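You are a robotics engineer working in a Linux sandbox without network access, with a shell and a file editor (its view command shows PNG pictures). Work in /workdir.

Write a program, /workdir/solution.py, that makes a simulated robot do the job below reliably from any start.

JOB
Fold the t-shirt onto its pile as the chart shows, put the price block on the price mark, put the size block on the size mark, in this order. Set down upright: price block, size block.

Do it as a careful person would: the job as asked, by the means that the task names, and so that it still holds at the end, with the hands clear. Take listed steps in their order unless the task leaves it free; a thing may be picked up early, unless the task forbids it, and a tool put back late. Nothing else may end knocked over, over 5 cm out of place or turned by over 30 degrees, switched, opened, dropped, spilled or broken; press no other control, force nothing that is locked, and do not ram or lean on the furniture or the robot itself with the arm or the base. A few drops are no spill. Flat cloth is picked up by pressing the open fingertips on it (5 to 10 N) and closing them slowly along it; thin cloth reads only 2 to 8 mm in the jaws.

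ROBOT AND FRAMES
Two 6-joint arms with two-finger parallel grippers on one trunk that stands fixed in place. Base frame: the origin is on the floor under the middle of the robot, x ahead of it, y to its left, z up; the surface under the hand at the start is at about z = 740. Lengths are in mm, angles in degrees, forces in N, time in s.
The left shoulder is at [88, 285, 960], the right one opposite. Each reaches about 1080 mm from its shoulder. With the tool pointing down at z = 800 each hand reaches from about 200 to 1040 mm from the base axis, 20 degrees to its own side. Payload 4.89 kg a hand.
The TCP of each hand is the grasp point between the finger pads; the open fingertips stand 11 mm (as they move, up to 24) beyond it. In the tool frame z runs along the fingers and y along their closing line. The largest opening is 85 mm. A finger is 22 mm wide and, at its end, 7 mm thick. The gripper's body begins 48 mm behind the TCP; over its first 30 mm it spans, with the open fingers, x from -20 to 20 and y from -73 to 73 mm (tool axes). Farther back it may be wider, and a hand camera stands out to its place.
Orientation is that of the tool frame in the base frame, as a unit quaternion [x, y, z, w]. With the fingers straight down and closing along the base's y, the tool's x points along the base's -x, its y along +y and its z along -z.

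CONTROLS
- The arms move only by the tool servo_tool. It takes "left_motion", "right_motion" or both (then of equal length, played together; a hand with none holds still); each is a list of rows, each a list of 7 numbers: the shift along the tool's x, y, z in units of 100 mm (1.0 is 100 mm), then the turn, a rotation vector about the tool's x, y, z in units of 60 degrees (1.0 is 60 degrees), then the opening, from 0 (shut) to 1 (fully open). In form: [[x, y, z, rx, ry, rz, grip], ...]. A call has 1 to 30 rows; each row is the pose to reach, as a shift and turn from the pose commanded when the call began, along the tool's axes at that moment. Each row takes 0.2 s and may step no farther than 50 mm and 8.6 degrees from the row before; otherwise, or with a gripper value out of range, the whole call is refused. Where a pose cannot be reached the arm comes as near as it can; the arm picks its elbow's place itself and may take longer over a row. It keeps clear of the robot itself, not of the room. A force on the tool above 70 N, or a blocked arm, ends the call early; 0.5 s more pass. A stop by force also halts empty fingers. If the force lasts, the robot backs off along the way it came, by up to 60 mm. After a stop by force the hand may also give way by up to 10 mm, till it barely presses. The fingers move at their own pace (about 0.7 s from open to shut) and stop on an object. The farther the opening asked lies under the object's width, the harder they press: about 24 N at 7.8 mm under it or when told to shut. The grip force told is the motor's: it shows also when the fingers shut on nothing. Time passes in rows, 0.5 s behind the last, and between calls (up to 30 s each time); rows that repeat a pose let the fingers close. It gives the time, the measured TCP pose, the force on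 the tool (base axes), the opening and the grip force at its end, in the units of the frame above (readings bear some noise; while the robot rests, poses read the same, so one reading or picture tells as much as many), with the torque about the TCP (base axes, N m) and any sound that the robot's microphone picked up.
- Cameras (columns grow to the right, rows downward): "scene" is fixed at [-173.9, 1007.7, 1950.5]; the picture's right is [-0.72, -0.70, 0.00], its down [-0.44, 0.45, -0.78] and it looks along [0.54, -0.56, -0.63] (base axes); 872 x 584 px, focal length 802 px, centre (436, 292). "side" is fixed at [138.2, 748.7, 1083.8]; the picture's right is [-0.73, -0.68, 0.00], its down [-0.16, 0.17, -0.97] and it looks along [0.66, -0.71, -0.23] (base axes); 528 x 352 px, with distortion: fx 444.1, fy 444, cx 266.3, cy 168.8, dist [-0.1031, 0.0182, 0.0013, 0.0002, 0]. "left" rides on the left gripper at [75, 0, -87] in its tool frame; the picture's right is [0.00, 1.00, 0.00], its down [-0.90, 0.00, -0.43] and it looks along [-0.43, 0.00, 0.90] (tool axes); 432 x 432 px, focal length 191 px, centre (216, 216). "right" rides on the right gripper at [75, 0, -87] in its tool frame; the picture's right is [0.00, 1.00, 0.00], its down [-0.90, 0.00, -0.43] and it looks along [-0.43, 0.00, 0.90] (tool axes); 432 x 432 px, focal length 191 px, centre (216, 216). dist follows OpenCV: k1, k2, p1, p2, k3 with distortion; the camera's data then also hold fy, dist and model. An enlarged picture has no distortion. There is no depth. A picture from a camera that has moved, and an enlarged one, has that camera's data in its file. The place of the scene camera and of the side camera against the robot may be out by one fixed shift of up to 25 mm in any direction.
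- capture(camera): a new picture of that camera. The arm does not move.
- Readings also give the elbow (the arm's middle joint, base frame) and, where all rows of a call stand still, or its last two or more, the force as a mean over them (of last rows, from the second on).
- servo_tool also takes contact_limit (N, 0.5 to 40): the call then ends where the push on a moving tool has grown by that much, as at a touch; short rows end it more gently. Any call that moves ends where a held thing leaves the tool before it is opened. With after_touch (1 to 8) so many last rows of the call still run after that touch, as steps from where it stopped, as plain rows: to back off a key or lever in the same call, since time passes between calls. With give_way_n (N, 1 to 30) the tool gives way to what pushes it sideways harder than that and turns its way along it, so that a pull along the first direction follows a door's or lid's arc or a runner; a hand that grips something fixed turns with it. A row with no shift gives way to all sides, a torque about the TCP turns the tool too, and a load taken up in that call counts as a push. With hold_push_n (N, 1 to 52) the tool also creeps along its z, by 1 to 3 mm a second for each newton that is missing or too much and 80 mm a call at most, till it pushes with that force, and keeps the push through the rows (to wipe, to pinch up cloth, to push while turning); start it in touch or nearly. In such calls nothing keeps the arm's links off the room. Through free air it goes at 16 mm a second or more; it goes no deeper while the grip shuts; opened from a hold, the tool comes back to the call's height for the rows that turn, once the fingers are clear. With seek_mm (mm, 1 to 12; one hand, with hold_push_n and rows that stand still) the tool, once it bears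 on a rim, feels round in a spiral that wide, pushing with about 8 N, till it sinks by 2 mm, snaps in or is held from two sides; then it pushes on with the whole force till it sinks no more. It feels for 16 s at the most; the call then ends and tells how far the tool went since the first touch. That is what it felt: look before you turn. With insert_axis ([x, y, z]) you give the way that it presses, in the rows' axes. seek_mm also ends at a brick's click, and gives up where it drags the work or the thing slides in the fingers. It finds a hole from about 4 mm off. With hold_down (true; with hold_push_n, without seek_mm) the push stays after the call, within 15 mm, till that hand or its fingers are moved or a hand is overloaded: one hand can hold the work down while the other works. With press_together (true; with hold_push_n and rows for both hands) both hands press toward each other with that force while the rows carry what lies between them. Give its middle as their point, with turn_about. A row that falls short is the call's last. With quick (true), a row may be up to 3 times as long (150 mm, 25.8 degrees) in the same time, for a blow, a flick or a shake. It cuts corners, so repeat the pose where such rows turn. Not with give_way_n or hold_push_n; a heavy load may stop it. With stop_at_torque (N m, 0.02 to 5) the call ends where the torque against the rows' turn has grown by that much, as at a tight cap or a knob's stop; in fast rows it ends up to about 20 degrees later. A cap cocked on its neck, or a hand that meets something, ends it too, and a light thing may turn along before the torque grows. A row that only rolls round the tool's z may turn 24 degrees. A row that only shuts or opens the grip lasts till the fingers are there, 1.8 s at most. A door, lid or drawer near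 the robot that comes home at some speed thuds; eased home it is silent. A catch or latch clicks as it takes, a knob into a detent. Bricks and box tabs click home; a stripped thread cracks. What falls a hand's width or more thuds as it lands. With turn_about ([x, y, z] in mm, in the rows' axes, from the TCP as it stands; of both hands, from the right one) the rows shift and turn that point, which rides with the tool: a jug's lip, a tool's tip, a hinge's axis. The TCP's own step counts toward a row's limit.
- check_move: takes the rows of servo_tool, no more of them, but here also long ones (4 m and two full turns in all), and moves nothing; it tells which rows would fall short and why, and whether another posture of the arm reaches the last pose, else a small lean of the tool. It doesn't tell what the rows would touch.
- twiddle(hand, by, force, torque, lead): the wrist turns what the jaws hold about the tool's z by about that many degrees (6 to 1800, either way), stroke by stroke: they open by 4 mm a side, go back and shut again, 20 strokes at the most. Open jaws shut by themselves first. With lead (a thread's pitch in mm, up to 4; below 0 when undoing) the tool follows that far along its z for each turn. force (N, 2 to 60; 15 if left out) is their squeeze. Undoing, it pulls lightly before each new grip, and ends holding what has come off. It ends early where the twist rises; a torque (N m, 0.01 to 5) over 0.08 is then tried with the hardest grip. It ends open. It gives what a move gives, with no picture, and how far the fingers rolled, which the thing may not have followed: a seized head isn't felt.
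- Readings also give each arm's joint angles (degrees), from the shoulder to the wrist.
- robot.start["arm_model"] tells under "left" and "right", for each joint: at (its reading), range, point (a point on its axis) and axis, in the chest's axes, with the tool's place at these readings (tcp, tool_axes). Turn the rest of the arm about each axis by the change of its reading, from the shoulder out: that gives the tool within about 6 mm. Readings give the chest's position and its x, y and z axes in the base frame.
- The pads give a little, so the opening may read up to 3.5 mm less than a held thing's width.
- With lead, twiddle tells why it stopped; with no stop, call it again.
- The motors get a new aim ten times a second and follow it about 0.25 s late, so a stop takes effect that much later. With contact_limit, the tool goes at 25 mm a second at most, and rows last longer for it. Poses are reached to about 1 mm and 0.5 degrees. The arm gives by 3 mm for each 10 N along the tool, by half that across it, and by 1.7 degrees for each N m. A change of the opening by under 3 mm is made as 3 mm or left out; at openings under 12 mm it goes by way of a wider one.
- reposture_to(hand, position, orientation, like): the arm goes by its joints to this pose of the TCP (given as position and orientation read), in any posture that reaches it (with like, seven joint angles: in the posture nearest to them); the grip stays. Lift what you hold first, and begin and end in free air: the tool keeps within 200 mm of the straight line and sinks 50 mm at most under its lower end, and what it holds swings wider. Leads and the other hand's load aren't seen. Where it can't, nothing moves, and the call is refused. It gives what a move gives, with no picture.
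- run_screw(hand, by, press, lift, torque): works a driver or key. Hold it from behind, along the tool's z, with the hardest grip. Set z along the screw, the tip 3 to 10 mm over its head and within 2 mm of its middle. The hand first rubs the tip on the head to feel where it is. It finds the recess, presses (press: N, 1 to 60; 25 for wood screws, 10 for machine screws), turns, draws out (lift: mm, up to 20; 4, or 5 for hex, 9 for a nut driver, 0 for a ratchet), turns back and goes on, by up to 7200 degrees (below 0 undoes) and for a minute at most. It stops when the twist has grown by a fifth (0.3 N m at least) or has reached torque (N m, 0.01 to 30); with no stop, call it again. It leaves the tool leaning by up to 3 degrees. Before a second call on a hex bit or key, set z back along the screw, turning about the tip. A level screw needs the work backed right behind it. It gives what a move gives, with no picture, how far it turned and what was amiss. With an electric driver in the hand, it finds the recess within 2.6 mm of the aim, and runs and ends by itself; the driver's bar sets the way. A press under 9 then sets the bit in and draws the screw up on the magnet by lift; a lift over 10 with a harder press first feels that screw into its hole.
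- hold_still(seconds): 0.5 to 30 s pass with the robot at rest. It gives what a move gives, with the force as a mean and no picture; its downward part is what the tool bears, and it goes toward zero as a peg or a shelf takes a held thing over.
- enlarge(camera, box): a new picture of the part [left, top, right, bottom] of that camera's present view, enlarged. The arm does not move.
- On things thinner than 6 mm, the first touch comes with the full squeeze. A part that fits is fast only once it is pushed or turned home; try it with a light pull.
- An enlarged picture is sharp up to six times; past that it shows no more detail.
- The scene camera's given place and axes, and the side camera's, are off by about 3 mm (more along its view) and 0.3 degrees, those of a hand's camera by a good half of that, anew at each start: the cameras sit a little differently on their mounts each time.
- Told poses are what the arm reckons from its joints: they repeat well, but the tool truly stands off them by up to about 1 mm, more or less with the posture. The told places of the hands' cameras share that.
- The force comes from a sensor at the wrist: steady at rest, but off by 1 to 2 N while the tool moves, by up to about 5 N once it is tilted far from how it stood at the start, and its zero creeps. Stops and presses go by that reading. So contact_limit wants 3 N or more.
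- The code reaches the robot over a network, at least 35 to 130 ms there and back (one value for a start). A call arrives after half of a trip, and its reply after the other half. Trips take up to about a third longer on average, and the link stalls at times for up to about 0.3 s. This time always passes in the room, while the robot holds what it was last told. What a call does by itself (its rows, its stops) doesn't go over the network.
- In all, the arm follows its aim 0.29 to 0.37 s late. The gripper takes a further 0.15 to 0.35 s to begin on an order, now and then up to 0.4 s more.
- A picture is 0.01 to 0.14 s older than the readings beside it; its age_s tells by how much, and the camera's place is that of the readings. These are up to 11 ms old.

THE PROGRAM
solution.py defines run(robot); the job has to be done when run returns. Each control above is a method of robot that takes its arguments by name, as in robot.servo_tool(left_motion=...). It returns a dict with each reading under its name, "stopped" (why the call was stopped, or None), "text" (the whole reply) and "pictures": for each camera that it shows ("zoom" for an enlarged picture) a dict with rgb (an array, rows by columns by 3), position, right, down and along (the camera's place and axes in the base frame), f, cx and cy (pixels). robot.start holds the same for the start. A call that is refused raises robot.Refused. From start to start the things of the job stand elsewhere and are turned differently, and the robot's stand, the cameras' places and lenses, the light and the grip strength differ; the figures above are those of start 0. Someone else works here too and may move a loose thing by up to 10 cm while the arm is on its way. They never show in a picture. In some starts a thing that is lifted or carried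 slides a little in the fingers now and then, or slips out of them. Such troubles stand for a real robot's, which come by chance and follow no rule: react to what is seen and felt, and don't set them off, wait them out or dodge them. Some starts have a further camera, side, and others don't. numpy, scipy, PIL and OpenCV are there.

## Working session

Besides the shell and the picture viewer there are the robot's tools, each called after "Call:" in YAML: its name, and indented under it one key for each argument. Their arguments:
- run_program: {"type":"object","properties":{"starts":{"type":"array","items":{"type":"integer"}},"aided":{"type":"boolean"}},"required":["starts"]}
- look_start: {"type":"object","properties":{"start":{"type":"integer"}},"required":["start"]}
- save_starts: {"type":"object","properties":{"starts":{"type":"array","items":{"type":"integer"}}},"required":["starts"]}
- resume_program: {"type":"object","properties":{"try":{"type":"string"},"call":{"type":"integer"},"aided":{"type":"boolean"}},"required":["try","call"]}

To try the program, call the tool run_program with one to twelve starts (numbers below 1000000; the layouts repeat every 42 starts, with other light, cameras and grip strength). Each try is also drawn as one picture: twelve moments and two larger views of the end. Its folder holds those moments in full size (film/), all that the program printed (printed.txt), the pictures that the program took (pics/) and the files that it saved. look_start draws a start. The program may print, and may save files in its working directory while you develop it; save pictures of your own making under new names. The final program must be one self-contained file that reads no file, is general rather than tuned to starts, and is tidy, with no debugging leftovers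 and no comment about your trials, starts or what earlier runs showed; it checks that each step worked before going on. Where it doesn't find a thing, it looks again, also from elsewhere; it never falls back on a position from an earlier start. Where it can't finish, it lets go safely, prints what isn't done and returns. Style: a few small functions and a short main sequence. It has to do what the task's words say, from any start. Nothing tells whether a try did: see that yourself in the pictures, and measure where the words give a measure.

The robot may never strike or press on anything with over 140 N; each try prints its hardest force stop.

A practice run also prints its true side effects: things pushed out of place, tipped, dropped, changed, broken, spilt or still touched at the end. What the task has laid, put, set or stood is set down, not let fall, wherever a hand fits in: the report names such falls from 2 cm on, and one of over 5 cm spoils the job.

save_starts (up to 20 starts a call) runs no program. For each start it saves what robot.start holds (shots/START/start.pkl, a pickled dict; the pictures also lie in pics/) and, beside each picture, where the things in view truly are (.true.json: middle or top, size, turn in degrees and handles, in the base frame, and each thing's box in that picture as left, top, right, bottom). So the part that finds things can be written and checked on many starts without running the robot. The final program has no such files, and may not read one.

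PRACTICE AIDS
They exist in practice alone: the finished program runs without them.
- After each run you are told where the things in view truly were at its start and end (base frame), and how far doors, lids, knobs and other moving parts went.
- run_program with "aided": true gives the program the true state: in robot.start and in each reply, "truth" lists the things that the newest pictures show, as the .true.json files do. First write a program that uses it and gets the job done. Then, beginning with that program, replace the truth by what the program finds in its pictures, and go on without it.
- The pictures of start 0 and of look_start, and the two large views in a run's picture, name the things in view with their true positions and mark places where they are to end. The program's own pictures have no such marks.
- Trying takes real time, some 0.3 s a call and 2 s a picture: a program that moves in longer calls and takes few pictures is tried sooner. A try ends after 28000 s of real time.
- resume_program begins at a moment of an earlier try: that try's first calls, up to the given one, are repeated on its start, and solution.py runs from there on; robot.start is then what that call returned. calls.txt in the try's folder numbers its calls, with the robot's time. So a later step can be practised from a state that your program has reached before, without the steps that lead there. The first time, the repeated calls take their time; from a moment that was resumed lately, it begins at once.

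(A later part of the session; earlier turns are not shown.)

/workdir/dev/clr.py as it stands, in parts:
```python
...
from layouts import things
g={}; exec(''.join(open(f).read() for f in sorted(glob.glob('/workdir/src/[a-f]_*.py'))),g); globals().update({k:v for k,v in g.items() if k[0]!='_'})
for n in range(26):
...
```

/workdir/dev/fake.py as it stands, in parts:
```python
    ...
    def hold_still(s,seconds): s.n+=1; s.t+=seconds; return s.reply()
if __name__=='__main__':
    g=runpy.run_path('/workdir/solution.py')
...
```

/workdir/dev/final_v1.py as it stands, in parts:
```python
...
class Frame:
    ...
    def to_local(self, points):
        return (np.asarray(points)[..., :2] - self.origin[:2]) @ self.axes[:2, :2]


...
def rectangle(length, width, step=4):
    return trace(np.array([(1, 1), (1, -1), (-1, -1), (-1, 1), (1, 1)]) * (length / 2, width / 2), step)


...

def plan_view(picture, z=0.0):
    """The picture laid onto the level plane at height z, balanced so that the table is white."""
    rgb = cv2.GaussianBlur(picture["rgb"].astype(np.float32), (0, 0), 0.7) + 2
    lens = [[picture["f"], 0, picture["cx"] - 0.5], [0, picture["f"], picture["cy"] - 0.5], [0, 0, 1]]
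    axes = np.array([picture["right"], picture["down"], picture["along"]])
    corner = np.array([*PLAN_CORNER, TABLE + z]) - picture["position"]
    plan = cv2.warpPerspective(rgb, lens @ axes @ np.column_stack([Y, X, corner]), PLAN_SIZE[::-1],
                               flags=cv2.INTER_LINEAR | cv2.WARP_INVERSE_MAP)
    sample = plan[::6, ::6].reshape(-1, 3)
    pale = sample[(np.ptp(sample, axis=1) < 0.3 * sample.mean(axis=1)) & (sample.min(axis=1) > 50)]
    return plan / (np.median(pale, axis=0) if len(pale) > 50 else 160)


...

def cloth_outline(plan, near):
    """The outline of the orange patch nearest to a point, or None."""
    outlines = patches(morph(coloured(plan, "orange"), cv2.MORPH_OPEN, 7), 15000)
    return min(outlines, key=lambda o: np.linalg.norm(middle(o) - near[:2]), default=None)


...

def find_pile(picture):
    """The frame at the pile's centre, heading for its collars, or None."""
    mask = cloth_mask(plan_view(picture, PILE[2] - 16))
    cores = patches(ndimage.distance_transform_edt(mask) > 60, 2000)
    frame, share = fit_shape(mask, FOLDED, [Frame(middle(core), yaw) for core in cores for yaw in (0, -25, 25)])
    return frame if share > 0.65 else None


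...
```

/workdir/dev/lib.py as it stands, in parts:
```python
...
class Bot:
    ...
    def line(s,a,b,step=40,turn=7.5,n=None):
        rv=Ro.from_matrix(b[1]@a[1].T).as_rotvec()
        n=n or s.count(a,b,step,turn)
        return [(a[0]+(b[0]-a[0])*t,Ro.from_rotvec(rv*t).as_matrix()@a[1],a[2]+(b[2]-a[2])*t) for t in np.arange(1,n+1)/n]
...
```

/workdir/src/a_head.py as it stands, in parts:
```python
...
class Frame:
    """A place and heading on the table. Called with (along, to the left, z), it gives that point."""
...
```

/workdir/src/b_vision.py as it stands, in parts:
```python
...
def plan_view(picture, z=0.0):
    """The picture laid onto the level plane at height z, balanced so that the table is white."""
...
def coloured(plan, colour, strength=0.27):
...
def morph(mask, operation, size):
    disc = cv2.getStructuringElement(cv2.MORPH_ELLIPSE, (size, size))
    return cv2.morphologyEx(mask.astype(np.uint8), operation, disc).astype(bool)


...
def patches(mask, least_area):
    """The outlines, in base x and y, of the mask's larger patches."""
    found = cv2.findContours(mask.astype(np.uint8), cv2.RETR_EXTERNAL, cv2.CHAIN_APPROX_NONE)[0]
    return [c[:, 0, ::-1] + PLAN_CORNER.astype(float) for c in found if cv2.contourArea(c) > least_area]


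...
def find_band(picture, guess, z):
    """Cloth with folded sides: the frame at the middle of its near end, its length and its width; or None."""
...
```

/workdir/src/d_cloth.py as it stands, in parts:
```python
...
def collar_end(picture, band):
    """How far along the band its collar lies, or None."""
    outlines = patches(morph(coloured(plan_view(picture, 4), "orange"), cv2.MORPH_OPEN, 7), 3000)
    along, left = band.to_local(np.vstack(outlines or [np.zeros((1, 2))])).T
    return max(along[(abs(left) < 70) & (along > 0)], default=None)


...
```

Call:
run_program:
  starts: [26,27,28,29,30,31]

```text
start 26: the program ran to its end; ended at 221 s after 110 calls; force stops 0; side effects: none; picture: runs/051_start26/film.png
truly, at the start (base frame, mm): orange t-shirt middle [893.0, -237.0, 742.0], its own corners (two of the hem, then the upper outer ends) [[660.0, -402.0, 742.0], [663.0, -69.0, 742.0], [1010.0, 14.0, 743.0], [1006.0, -491.0, 743.0]], the middle of its top edge [1096.0, -239.0, 742.0], 100% lying open; price block middle [812.0, 411.0, 757.0], turned -48.0 degrees; price mark top [697.0, 240.0, 740.0], turned -90.0 degrees; size block middle [699.0, 403.0, 757.0], turned -5.0 degrees; size mark top [697.0, 145.0, 740.0], turned -90.0 degrees
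truly, at the end (base frame, mm): orange t-shirt middle [874.0, 214.0, 814.0], its own corners (two of the hem, then the upper outer ends) [[956.0, 293.0, 813.0], [985.0, 234.0, 813.0], [858.0, 266.0, 816.0], [913.0, 186.0, 811.0]], the middle of its top edge [964.0, 264.0, 808.0], 28% lying open; price block middle [698.0, 239.0, 757.0], turned -90.0 degrees; price mark top [697.0, 240.0, 740.0], turned -90.0 degrees; size block middle [698.0, 144.0, 757.0], turned -90.0 degrees; size mark top [697.0, 145.0, 740.0], turned -90.0 degrees; folded orange t-shirt middle [880.0, 218.0, 792.0], turned -60.0 degrees; folded orange t-shirt middle [889.0, 217.0, 771.0], turned -59.0 degrees; folded orange t-shirt middle [881.0, 218.0, 750.0], turned -61.0 degrees

start 27: the program ran to its end; ended at 225 s after 109 calls; force stops 0; side effects: none; picture: runs/051_start27/film.png
truly, at the start (base frame, mm): orange t-shirt middle [837.0, -255.0, 742.0], its own corners (two of the hem, then the upper outer ends) [[611.0, -428.0, 742.0], [602.0, -95.0, 742.0], [946.0, -1.0, 743.0], [951.0, -502.0, 742.0]], the middle of its top edge [1040.0, -251.0, 742.0], 100% lying open; price block middle [635.0, 365.0, 757.0], turned -97.0 degrees; price mark top [647.0, 190.0, 740.0], turned -90.0 degrees; size block middle [664.0, 258.0, 757.0], turned -96.0 degrees; size mark top [647.0, 95.0, 740.0], turned -90.0 degrees; folded orange t-shirt middle [832.0, 175.0, 792.0], turned -96.0 degrees; folded orange t-shirt middle [842.0, 168.0, 771.0], turned -95.0 degrees; folded orange t-shirt middle [836.0, 172.0, 750.0], turned -97.0 degrees
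truly, at the end (base frame, mm): orange t-shirt middle [819.0, 177.0, 813.0], its own corners (two of the hem, then the upper outer ends) [[926.0, 187.0, 814.0], [921.0, 127.0, 813.0], [827.0, 221.0, 821.0], [833.0, 120.0, 811.0]], the middle of its top edge [924.0, 172.0, 812.0], 27% lying open; price block middle [645.0, 191.0, 757.0], turned -90.0 degrees; price mark top [647.0, 190.0, 740.0], turned -90.0 degrees; size block middle [645.0, 91.0, 757.0], turned -90.0 degrees; size mark top [647.0, 95.0, 740.0], turned -90.0 degrees; folded orange t-shirt middle [832.0, 175.0, 792.0], turned -96.0 degrees; folded orange t-shirt middle [842.0, 168.0, 771.0], turned -95.0 degrees; folded orange t-shirt middle [836.0, 172.0, 750.0], turned -97.0 degrees

start 28: the program ran to its end; ended at 216 s after 110 calls; force stops 0; side effects: none; picture: runs/051_start28/film.png
truly, at the start (base frame, mm): orange t-shirt middle [851.0, -252.0, 742.0], its own corners (two of the hem, then the upper outer ends) [[624.0, -425.0, 742.0], [615.0, -92.0, 742.0], [959.0, 3.0, 743.0], [973.0, -501.0, 743.0]], the middle of its top edge [1054.0, -247.0, 742.0], 100% lying open; price block middle [645.0, 403.0, 757.0], turned -67.0 degrees; price mark top [647.0, 240.0, 740.0], turned -90.0 degrees; size block middle [799.0, 373.0, 757.0], turned -28.0 degrees; size mark top [647.0, 145.0, 740.0], turned -90.0 degrees; folded orange t-shirt middle [842.0, 179.0, 792.0], turned -63.0 degrees; folded orange t-shirt middle [852.0, 177.0, 771.0], turned -62.0 degrees; folded orange t-shirt middle [844.0, 179.0, 750.0], turned -65.0 degrees
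truly, at the end (base frame, mm): orange t-shirt middle [839.0, 177.0, 814.0], its own corners (two of the hem, then the upper outer ends) [[917.0, 262.0, 813.0], [953.0, 204.0, 813.0], [823.0, 223.0, 815.0], [879.0, 142.0, 811.0]], the middle of its top edge [934.0, 220.0, 809.0], 28% lying open; price block middle [647.0, 240.0, 757.0], turned -90.0 degrees; price mark top [647.0, 240.0, 740.0], turned -90.0 degrees; size block middle [645.0, 142.0, 757.0], turned -90.0 degrees; size mark top [647.0, 145.0, 740.0], turned -90.0 degrees; folded orange t-shirt middle [842.0, 179.0, 792.0], turned -63.0 degrees; folded orange t-shirt middle [852.0, 177.0, 771.0], turned -62.0 degrees; folded orange t-shirt middle [844.0, 179.0, 750.0], turned -65.0 degrees; basket tray middle [545.0, -945.0, 978.0], turned 179.0 degrees

start 29: the program ran to its end; ended at 225 s after 110 calls; force stops 0; side effects: none; picture: runs/051_start29/film.png
truly, at the start (base frame, mm): orange t-shirt middle [859.0, -311.0, 742.0], its own corners (two of the hem, then the upper outer ends) [[633.0, -486.0, 742.0], [622.0, -153.0, 742.0], [965.0, -55.0, 743.0], [982.0, -559.0, 743.0]], the middle of its top edge [1062.0, -304.0, 742.0], 100% lying open; price block middle [746.0, 303.0, 757.0], turned 88.0 degrees; price mark top [647.0, 190.0, 740.0], turned -90.0 degrees; size block middle [650.0, 276.0, 757.0], turned 171.0 degrees; size mark top [647.0, 95.0, 740.0], turned -90.0 degrees; folded orange t-shirt middle [773.0, 107.0, 792.0], turned -72.0 degrees; folded orange t-shirt middle [785.0, 108.0, 771.0], turned -71.0 degrees; folded orange t-shirt middle [777.0, 114.0, 750.0], turned -74.0 degrees
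truly, at the end (base frame, mm): orange t-shirt middle [770.0, 105.0, 813.0], its own corners (two of the hem, then the upper outer ends) [[860.0, 175.0, 813.0], [884.0, 110.0, 813.0], [765.0, 150.0, 816.0], [805.0, 59.0, 811.0]], the middle of its top edge [871.0, 137.0, 809.0], 29% lying open; price block middle [645.0, 189.0, 757.0], turned 90.0 degrees; price mark top [647.0, 190.0, 740.0], turned -90.0 degrees; size block middle [642.0, 95.0, 757.0], turned -72.0 degrees; size mark top [647.0, 95.0, 740.0], turned -90.0 degrees; folded orange t-shirt middle [775.0, 105.0, 792.0], turned -70.0 degrees; folded orange t-shirt middle [786.0, 105.0, 771.0], turned -69.0 degrees; folded orange t-shirt middle [778.0, 109.0, 750.0], turned -71.0 degrees

start 30: the program ran to its end; ended at 222 s after 110 calls; force stops 0; side effects: none; picture: runs/051_start30/film.png
truly, at the start (base frame, mm): orange t-shirt middle [854.0, -282.0, 742.0], its own corners (two of the hem, then the upper outer ends) [[627.0, -455.0, 742.0], [618.0, -122.0, 742.0], [962.0, -27.0, 743.0], [975.0, -531.0, 743.0]], the middle of its top edge [1057.0, -277.0, 742.0], 100% lying open; price block middle [643.0, 256.0, 757.0], turned 117.0 degrees; price mark top [647.0, 190.0, 740.0], turned -90.0 degrees; size block middle [855.0, 337.0, 757.0], turned -118.0 degrees; size mark top [647.0, 95.0, 740.0], turned -90.0 degrees; folded orange t-shirt middle [841.0, 129.0, 792.0], turned -71.0 degrees; folded orange t-shirt middle [852.0, 129.0, 771.0], turned -70.0 degrees; folded orange t-shirt middle [845.0, 134.0, 750.0], turned -72.0 degrees
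truly, at the end (base frame, mm): orange t-shirt middle [829.0, 130.0, 813.0], its own corners (two of the hem, then the upper outer ends) [[927.0, 189.0, 813.0], [948.0, 124.0, 814.0], [821.0, 174.0, 816.0], [865.0, 84.0, 811.0]], the middle of its top edge [927.0, 161.0, 808.0], 28% lying open; price block middle [647.0, 191.0, 757.0], turned 90.0 degrees; price mark top [647.0, 190.0, 740.0], turned -90.0 degrees; size block middle [646.0, 95.0, 757.0], turned -90.0 degrees; size mark top [647.0, 95.0, 740.0], turned -90.0 degrees; folded orange t-shirt middle [841.0, 129.0, 792.0], turned -71.0 degrees; folded orange t-shirt middle [852.0, 129.0, 771.0], turned -70.0 degrees; folded orange t-shirt middle [845.0, 134.0, 750.0], turned -72.0 degrees

start 31: the program ran to its end; ended at 220 s after 109 calls; force stops 0; side effects: none; picture: runs/051_start31/film.png
truly, at the start (base frame, mm): orange t-shirt middle [850.0, -291.0, 742.0], its own corners (two of the hem, then the upper outer ends) [[626.0, -468.0, 742.0], [611.0, -135.0, 742.0], [953.0, -34.0, 743.0], [976.0, -538.0, 743.0]], the middle of its top edge [1053.0, -282.0, 742.0], 100% lying open; price block middle [694.0, 355.0, 757.0], turned 109.0 degrees; price mark top [647.0, 190.0, 740.0], turned -90.0 degrees; size block middle [621.0, 299.0, 757.0], turned 51.0 degrees; size mark top [647.0, 95.0, 740.0], turned -90.0 degrees; folded orange t-shirt middle [805.0, 160.0, 792.0], turned -80.0 degrees; folded orange t-shirt middle [817.0, 165.0, 771.0], turned -79.0 degrees; folded orange t-shirt middle [810.0, 170.0, 750.0], turned -82.0 degrees
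truly, at the end (base frame, mm): orange t-shirt middle [804.0, 155.0, 815.0], its own corners (two of the hem, then the upper outer ends) [[896.0, 194.0, 818.0], [905.0, 150.0, 829.0], [800.0, 210.0, 815.0], [840.0, 118.0, 813.0]], the middle of its top edge [909.0, 177.0, 817.0], 26% lying open; price block middle [647.0, 190.0, 757.0], turned 90.0 degrees; price mark top [647.0, 190.0, 740.0], turned -90.0 degrees; size block middle [648.0, 94.0, 757.0], turned 90.0 degrees; size mark top [647.0, 95.0, 740.0], turned -90.0 degrees; folded orange t-shirt middle [805.0, 160.0, 792.0], turned -80.0 degrees; folded orange t-shirt middle [817.0, 165.0, 771.0], turned -79.0 degrees; folded orange t-shirt middle [810.0, 170.0, 750.0], turned -82.0 degrees
```

```bash
cd /workdir; ls runs/051_start31/pics runs/051_start31/film; cat runs/051_start*/printed.txt; cat runs/051_start31/calls.txt | grep -n capture | tail -9; cat runs/051_start31/pics/$(ls runs/051_start31/pics | grep left.json | tail -1)
```

```text
runs/051_start31/film:
00_0s.png
01_19s.png
02_31s.png
03_52s.png
04_71s.png
05_83s.png
06_103s.png
07_117s.png
08_140s.png
09_171s.png
10_191s.png
11_220s.png

runs/051_start31/pics:
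000_left.json
000_left.png
000_right.json
000_right.png
000_scene.json
000_scene.png
000_side.json
000_side.png
003_left.json
003_left.png
006_left.json
006_left.png
010_right.json
010_right.png
019_right.json
019_right.png
031_right.json
031_right.png
041_right.json
041_right.png
053_right.json
053_right.png
054_right.json
054_right.png
063_right.json
063_right.png
072_right.json
072_right.png
078_right.json
078_right.png
080_right.json
080_right.png
088_right.json
088_right.png
092_left.json
092_left.png
105_left.json
105_left.png
107_left.json
107_left.png
109_left.json
109_left.png
120_left.json
120_left.png
122_left.json
122_left.png
125_left.json
125_left.png
135_left.json
135_left.png
137_left.json
137_left.png
71:71 140.2 s capture
81:81 174.5 s capture
83:83 176.1 s capture
85:85 178.6 s capture
94:94 197.1 s capture
96:96 198.9 s capture
98:98 201.7 s capture
107:107 218.6 s capture
109:109 220.0 s capture
{"position": [564.0, 189.8, 1127.8], "right": [-0.0002, 1.0, -0.0032], "down": [0.9043, 0.0015, 0.4271], "along": [0.4271, -0.0029, -0.9043], "f": 190.9, "cx": 216.0, "cy": 216.0, "age_s": 0.115}
```

View /workdir/runs/051_start31/film.png

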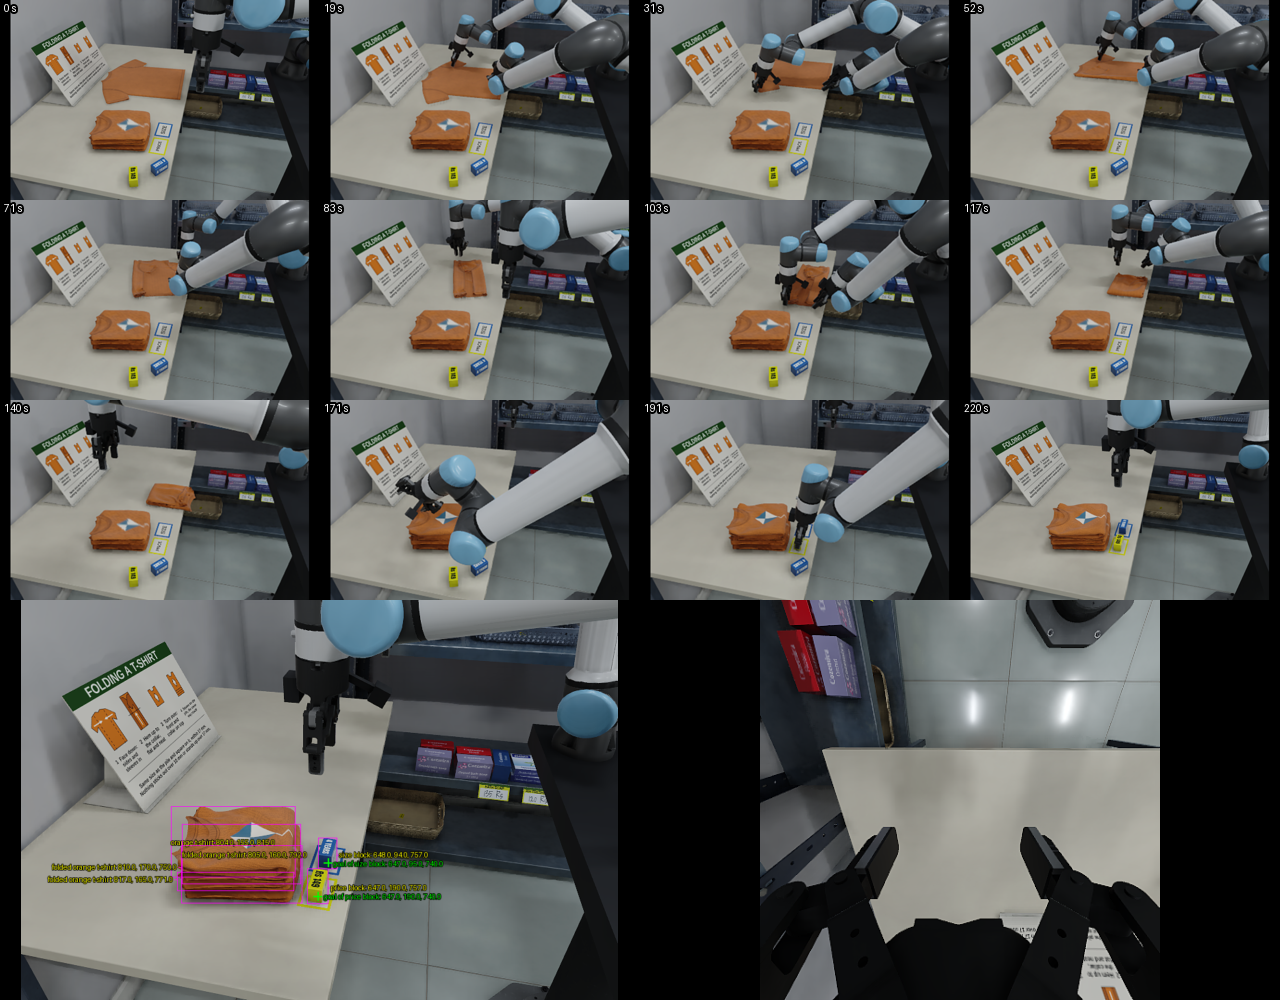

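```bash
cd /workdir/dev; cat > judge.py <<'EOF'
import sys,glob,json,re,cv2,numpy as np
from PIL import Image
g={}; exec(open('final_v1.py').read(),g); Frame=g['Frame']
def load(p):
    d=json.load(open(p)); d['rgb']=np.array(Image.open(p[:-5]+'.png').convert('RGB')); return d
def rect(p,fr,z,k=1.5):
    a,l=np.meshgrid(np.arange(150,-150,-1/k),np.arange(130,-130,-1/k),indexing='ij')
    P=fr(0,0,z)+a[...,None]*fr.axes[:,0]+l[...,None]*fr.axes[:,1]-p['position']; w=P@p['along']
    im=cv2.remap(p['rgb'],(p['cx']-.5+p['f']*(P@p['right'])/w).astype('f4'),(p['cy']-.5+p['f']*(P@p['down'])/w).astype('f4'),cv2.INTER_CUBIC)
    for grow,c in((0,(255,255,255)),):
        cv2.rectangle(im,(int((130-94.5-grow)*k),int((150-114.5-grow)*k)),(int((130+94.5+grow)*k),int((150+114.5+grow)*k)),c,1)
    return im
tiles=[]
for d in sorted(glob.glob(sys.argv[1])):
    L=sorted(glob.glob(d+'/pics/*_left.json')); R=sorted(glob.glob(d+'/pics/*_right.json')); n=lambda p:int(p.split('/')[-1][:3])
    after=[p for p in L if n(p)>n(R[-1])]; b,a=load(after[0]),load(after[1]); pile=g['find_pile'](b)
    o=pile.to_local(g['cloth_outline'](g['plan_view'](a,82),pile.origin)); F=g['FOLDED']
    print(d[-2:],'near,right',(o.min(0)-F.min(0)).round(),'far,left',(o.max(0)-F.max(0)).round(),'size',np.ptp(o,axis=0).round())
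    im=np.array(Image.open(sorted(glob.glob(d+'/film/*'))[-1]).convert('RGB')); hsv=cv2.cvtColor(im,cv2.COLOR_RGB2HSV)
    m=cv2.morphologyEx(((hsv[...,0]>5)&(hsv[...,0]<20)&(hsv[...,1]>130)&(hsv[...,2]>70)).astype('u1'),cv2.MORPH_OPEN,np.ones((7,7)))
    _,_,st,c=cv2.connectedComponentsWithStats(m); i=1+np.argmax(st[1:,4]); s=max(st[i,2:4])*.75
    crop=cv2.warpAffine(im,np.array([[225/s,0,225-c[i,0]*225/s],[0,225/s,225-c[i,1]*225/s]]),(450,450),flags=cv2.INTER_CUBIC)
    t=np.hstack([rect(a,pile,82),crop]); cv2.putText(t,d[-6:],(4,16),0,.6,(255,255,0),2); tiles.append(t)
while len(tiles)%2: tiles.append(tiles[0]*0)
Image.fromarray(np.vstack([np.hstack(tiles[i:i+2]) for i in range(0,len(tiles),2)])).save('t.png')
EOF
python3 judge.py '../runs/051*'
```

```text
26 near,right [ 4. -4.] far,left [-4.  6.] size [213. 190.]
27 near,right [ 0. -6.] far,left [-7.  3.] size [213. 189.]
28 near,right [ 4. -5.] far,left [ 2. 13.] size [218. 198.]
29 near,right [ 6. -3.] far,left [ 3. 10.] size [217. 193.]
30 near,right [1. 2.] far,left [-8. 10.] size [211. 188.]
31 near,right [  3. -10.] far,left [ 9. -1.] size [226. 188.]
```

View /workdir/dev/t.png

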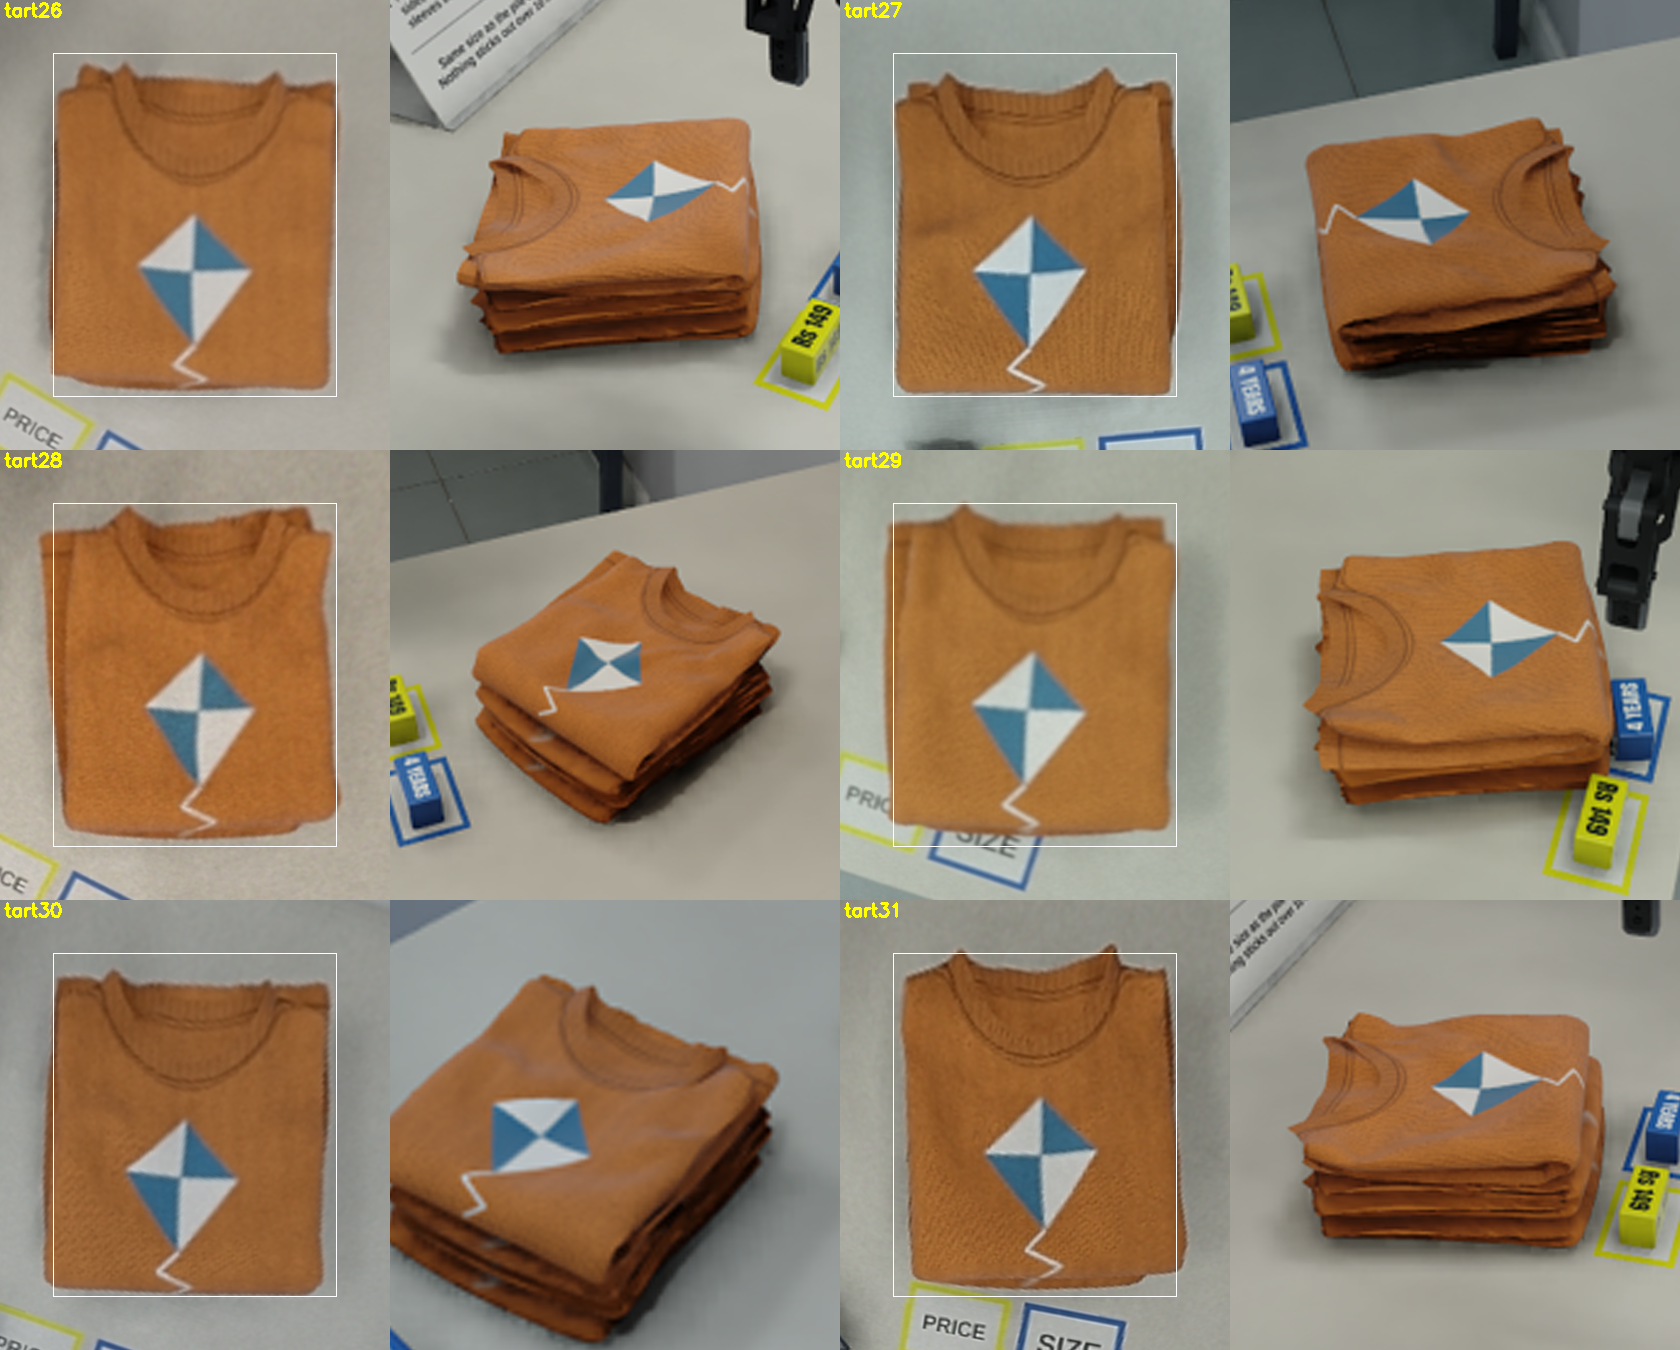

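```bash
cd /workdir/dev; cat > lat.py <<'EOF'
import re,glob,sys
from an1 import *
rows=[]
for pat in sys.argv[1:]:
  for d in sorted(glob.glob(pat)):
    L=open(d+'/log.txt').read().split('\n'); last=None; band=None; par=[]; laid=None; apex=None; rel=None
    for i,l in enumerate(L):
        if l.startswith('   truth'):
            m=re.match(r'   truth ([\d.]+) (\[\[.*\]\]) (\[.*\])',l); last=(float(m[1]),np.array(eval(m[2])),np.array(eval(m[3])))
        m=re.search(r'find_band \(F\(([-\d]+),([-\d]+),([-\d.]+)\) ([\d.]+) ([\d.]+)',l)
        lat=lambda f:(f.to_local(last[1][:2])[:,1].mean(),f.to_local(last[2])[1])
        if m:
            f=Frame([float(m[1]),float(m[2])],float(m[3]))
            if float(m[4])>300: band=lat(f); bf=f
            else:
                if not par: rel=lat(bf)
                par.append(lat(f))
        if 'collar_end' in l: apex=lat(bf)
        m=re.search(r'pile fold end F\(([-\d]+),([-\d]+),([-\d.]+)\)',l)
        if m: laid=tuple(-v for v in lat(Frame([float(m[1]),float(m[2])],float(m[3]))))
    if laid:
        D=lambda p:p[0]-p[1]
        r=[band[0],band[1],apex[0]-band[0],apex[1]-band[1],rel[0]-band[0],rel[1]-band[1],D(par[0])-D(band),D(par[-1])-D(par[0]),D(laid)-D(par[-1]),D(laid)-D(band)]
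        rows.append(r); print(d[-12:],np.round(r).astype(int))
r=np.array(rows); print('band hem, band neck, apex dhem, apex dneck, rel dhem, rel dneck, by hem fold, by turning, by laying, total'); print(r.mean(0).round(1)); print(r.std(0).round(1))
EOF
python3 lat.py '../runs/046*' '../runs/048*' '../runs/049*' '../runs/050*'
```

```text
046_start168 [  3  -4   0   8   0   8  -8   0  -2 -10]
046_start170 [ -2   2   4  17   4  17 -13  -1  -1 -15]
046_start175 [ 0  0  3  5  1  5 -5 -1 -2 -9]
046_start178 [ 0 -4  2  2  0  2 -3 -2 -2 -8]
046_start180 [ -3 -15  -1   3   2   3  -1  -2   3   1]
046_start182 [ 3 -1  2 -5  3 -5  7 -2 -1  4]
046_start184 [-7 -5  6  2  7  2  3 -2 -4 -3]
046_start185 [ 4 -5  3  3  3  3  0 -1  0 -1]
046_start188 [ 6 -2  2  0  5  0  7 -3 -3  0]
046_start189 [ -6 -10   2  -4   2  -4   6  -1   0   5]
046_start192 [ 1 -6  2 -5  4 -5  9 -3  1  7]
046_start193 [-2 -9  5 -1  3 -1  5 -1  0  4]
048_start252 [ 4 -7  3 -3  7 -3 10 -1  0 10]
048_start254 [ 4 -4  3  6  4  6 -3 -3  3 -3]
048_start256 [ 6 -7  3 -9  1 -9 11 -2  5 14]
048_start260 [  0  -4   2   9   0   8  -7  -3  -5 -15]
048_start264 [ -8  -4  -2  10   1   9  -8  -1  -1 -10]
048_start265 [ -1 -17  -4   3  -4   3  -7  -1   0  -9]
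048_start267 [ -9 -10  -2   8   0   8  -8   0   5  -3]
048_start270 [  3 -10  -1   3  -2   3  -5  -1  -3  -9]
048_start274 [ 3 -6  1 -3  1 -3  4 -1  1  3]
048_start276 [  0  -4   2   9   3   9  -6  -2  -3 -11]
048_start277 [ -2   2   3  20   3  20 -18  -1  -3 -22]
049_start261 [  1   1   1  14   1  14 -13  -1  -1 -15]
049_start294 [ -1   4   1   9  -1   9 -10  -1   0 -11]
049_start295 [ 0 -9 -5  5  2  5 -3 -1 -4 -8]
049_start296 [  0 -12   4   0   3   0   3  -1  -5  -3]
049_start297 [  4   0  -3 -12   4 -11  15  -1   1  15]
049_start298 [21 -3 -1 -7 -5 -7  2 -2  3  3]
049_start299 [ -1 -13  -1  -1   4  -1   4  -3   0   2]
049_start300 [ 5  3  3  8  0  8 -8 -1  3 -6]
049_start301 [ 3 -8 -3 -3  2 -3  5 -2 -1  2]
049_start302 [ 2 -4  1  5  0  5 -5 -1 -2 -9]
049_start307 [ -4 -13  -5  15   3  15 -12  -1  -6 -19]
049_start319 [ 7 -5 -2 -5  2 -5  7 -4  5  8]
050_start338 [ -4 -11   5   2   6   2   5  -3  -2   0]
050_start344 [ 5 -6  3  1  1  1  0 -2  4  3]
050_start346 [ 2 -4  4  4  2  4 -3 -2  2 -4]
050_start348 [ 1 -1 -4  0  2  0  2 -2 -2 -2]
050_start349 [-2 -4  1  4  1  4 -3 -1 -3 -7]
050_start350 [ 4 -6 -2  0  0  0  0 -3 -1 -3]
050_start353 [ 3 -4  4 -4  4 -4  8 -2  1  7]
050_start354 [ -2  -5   2   8   2   8  -7  -2  -2 -12]
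050_start355 [ 1 -3 -2 -8  3 -8 12 -2  3 12]
050_start357 [-1 -7  2  5  2  5 -4 -1 -4 -8]
050_start359 [ 3 -4  3 -3  2 -3  5 -3 -1  1]
050_start361 [ 0 -7  2  2  2  2 -1 -1 -4 -5]
band hem, band neck, apex dhem, apex dneck, rel dhem, rel dneck, by hem fold, by turning, by laying, total
[ 0.8 -5.3  1.   2.5  1.9  2.5 -0.6 -1.7 -0.7 -3. ]
[4.7 4.6 2.7 6.8 2.3 6.7 7.4 0.9 2.7 8.4]
```

```bash
cd /workdir/dev; cat > apex.py <<'EOF'
import re,glob,sys,json,cv2,numpy as np
from PIL import Image
g={}; exec(''.join(open(f).read() for f in sorted(glob.glob('/workdir/src/[a-f]_*.py'))),g); Frame=g['Frame']
def load(p):
    d=json.load(open(p)); d['rgb']=np.array(Image.open(p[:-5]+'.png').convert('RGB')); return d
def cases(pats):
  for pat in pats:
    for d in sorted(glob.glob(pat)):
        L=open(d+'/log.txt').read().split('\n'); k=0
        R=sorted(glob.glob(d+'/pics/*_right.json'))[1:]
        for l in L:
            if l.startswith('   truth'):
                m=re.match(r'   truth ([\d.]+) (\[\[.*\]\]) (\[.*\])',l); last=(np.array(eval(m[2])),np.array(eval(m[3])))
            if 'capture right' in l: k+=1
            m=re.search(r'find_band \(F\(([-\d]+),([-\d]+),([-\d.]+)\) ([\d.]+) ([\d.]+)',l)
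            if m and float(m[4])>300: bf=Frame([float(m[1]),float(m[2])],float(m[3])); before=last; length=float(m[4]); bp=R[k-1]
            if 'collar_end' in l: yield d,bf,length,load(bp),load(R[k-1]),before,last; break
if __name__=='__main__':
    T=[]
    for d,bf,length,bp,p,before,last in cases(sys.argv[1:]):
        def view(p):
            a,l=np.meshgrid(np.arange(470,100,-1.),np.arange(140,-140,-1.),indexing='ij')
            P=bf(0,0,6)+a[...,None]*bf.axes[:,0]+l[...,None]*bf.axes[:,1]-p['position']; w=P@p['along']
            im=cv2.remap(p['rgb'],(p['cx']-.5+p['f']*(P@p['right'])/w).astype('f4'),(p['cy']-.5+p['f']*(P@p['down'])/w).astype('f4'),cv2.INTER_CUBIC)
            for x in(50,230): cv2.line(im,(x,0),(x,370),(255,255,255),1)
            return im
        t=np.hstack([view(bp),view(p)]); cv2.putText(t,d[-3:]+' %.0f'%(bf.to_local(last[1])[1]-bf.to_local(before[1])[1]),(4,16),0,.6,(255,255,0),2); T.append(t)
    while len(T)%3: T.append(T[0]*0)
    Image.fromarray(np.vstack([np.hstack(T[i:i+3]) for i in range(0,len(T),3)])).save('t.png')
EOF
python3 apex.py ../runs/048_start277 ../runs/046_start170 ../runs/049_start261 ../runs/049_start307 ../runs/049_start297 ../runs/048_start256 ../runs/050_start355 ../runs/050_start350 ../runs/046_start185
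```

```text
(no output)
```

View /workdir/dev/t.png

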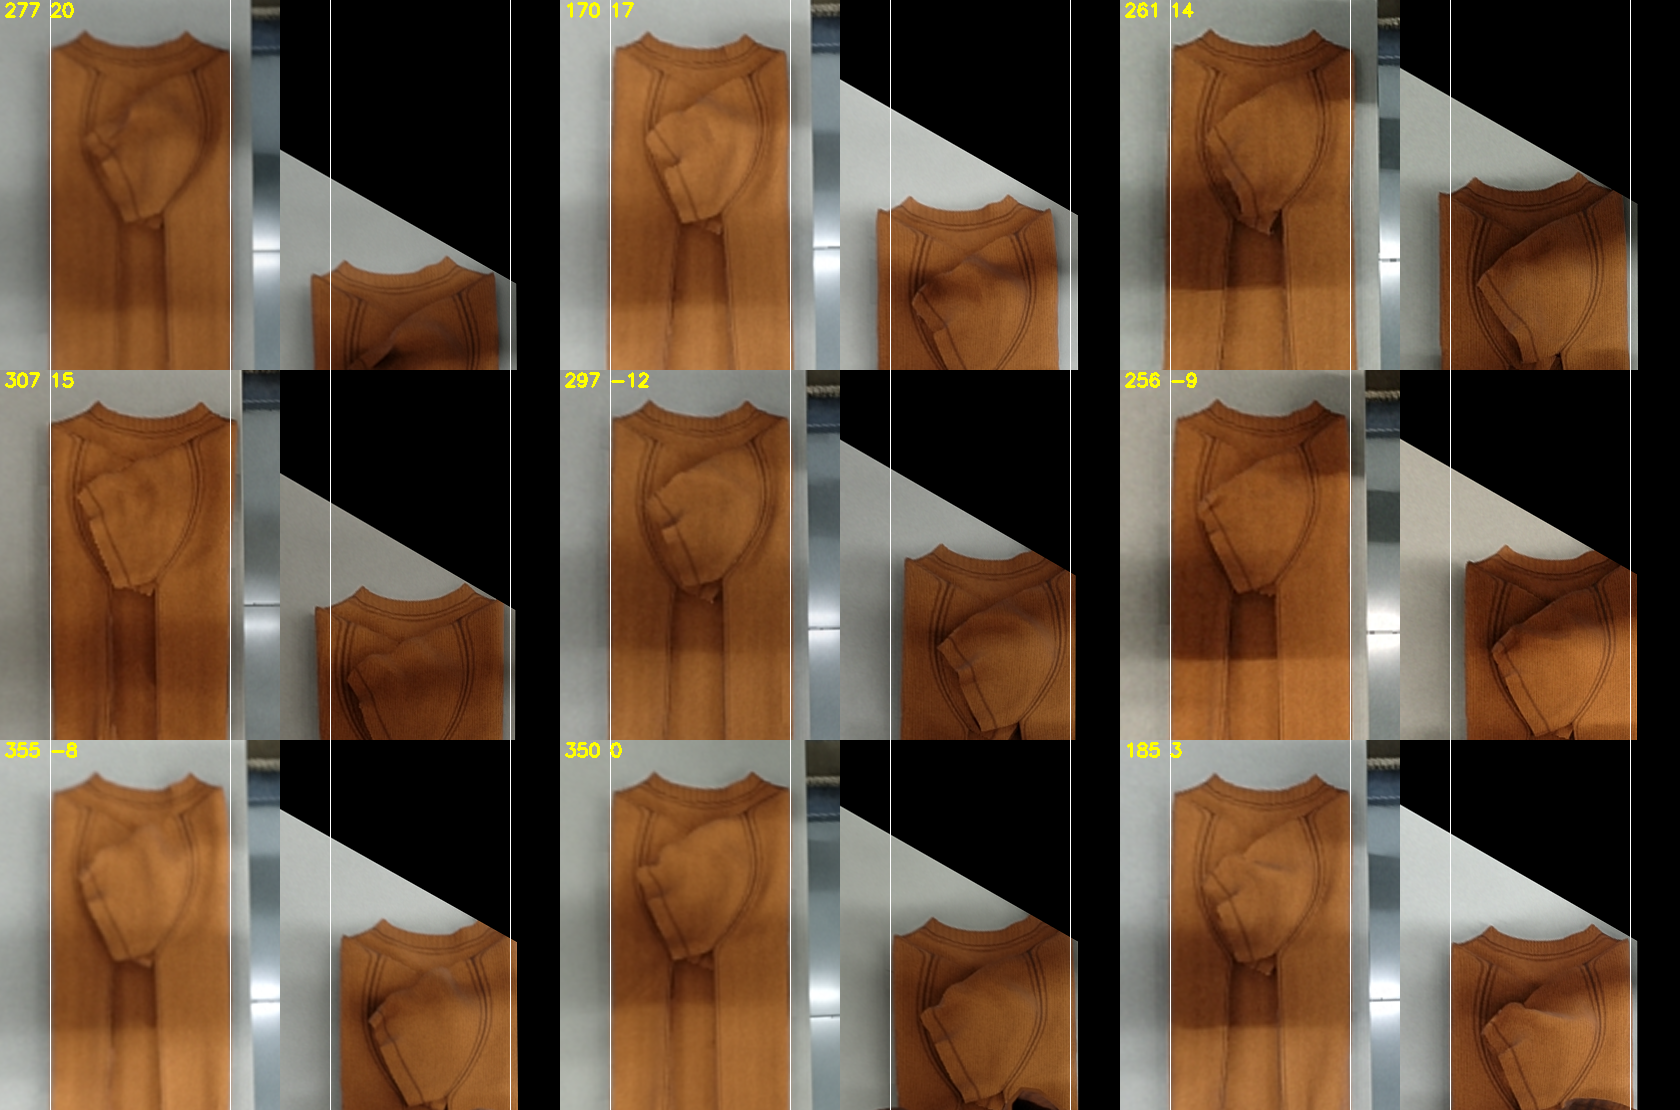

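```bash
cd /workdir/dev; cat > apex2.py <<'EOF'
from apex import *
globals().update({k:g[k] for k in('patches','morph','coloured','plan_view','find_band')})
rows=[]
for d,bf,length,bp,p,before,last in cases(sys.argv[1:]):
    band,length,width=find_band(bp,bf,6)
    def edge(p,z,lo=30,hi=110):
        o=patches(morph(coloured(plan_view(p,z),'orange'),cv2.MORPH_OPEN,7),3000)
        a,l=band.to_local(np.vstack(o)).T; end=a[(abs(l)<70)&(a>0)].max()
        f=(l>50)&(l<130)&(a>end-hi)&(a<end-lo); s=np.polyfit(a[f],l[f],1); f2=(l<-50)&(a>end-hi)&(a<end-lo)
        return np.median(l[f]),np.degrees(s[0]),f.sum(),np.median(l[f2]),end
    e0=edge(bp,6); e1=edge(p,4); dn=band.to_local(last[1])[1]-band.to_local(before[1])[1]; dh=(band.to_local(last[0][:2])-band.to_local(before[0][:2]))[:,1].mean()
    c=lambda t:np.degrees(np.arctan2(*(band.to_local(t[0][2])-band.to_local(t[0][3]))))
    rows.append([dn,e1[0]-e0[0],e1[0]-width/2,(e0[0]+e0[3])/2,e0[0]-width/2,e1[1]-e0[1],e1[1],e1[2],dh])
r=np.array(rows); np.set_printoptions(precision=1,suppress=True,linewidth=150)
print('dneck, dedge, edge-w/2, centre0, edge0-w/2, dslope, slope, n, dhem'); print(r.mean(0)); print(r.std(0)); print(r.min(0)); print(r.max(0))
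for k in(1,2,5,6): f=np.polyfit(r[:,0],r[:,k],1); print(k,f.round(2).tolist(),'resid',np.std(r[:,k]-np.polyval(f,r[:,0])).round(2))
print('edge-w/2 minus (centre0+dneck)',(r[:,2]-r[:,3]-r[:,0]).mean(),(r[:,2]-r[:,3]-r[:,0]).std())
EOF
python3 apex2.py '../runs/046*' '../runs/048*' '../runs/049*' '../runs/050*'
```

```text
dneck, dedge, edge-w/2, centre0, edge0-w/2, dslope, slope, n, dhem
[ 2.7  2.3  0.7 -1.  -1.6  1.5 -0.5 80.   1.1]
[6.8 6.6 6.9 0.6 1.3 1.2 1.5 0.1 2.8]
[-12.  -11.  -12.8  -3.   -4.2  -1.6  -3.2  79.   -5.2]
[20.4 18.8 18.5  0.3  1.8  3.5  2.9 80.   6. ]
1 [0.95, -0.24] resid 1.18
2 [0.97, -1.89] resid 1.85
5 [0.1, 1.21] resid 0.95
6 [0.14, -0.87] resid 1.1
edge-w/2 minus (centre0+dneck) -0.9742816793577055 1.6990897425666067
```

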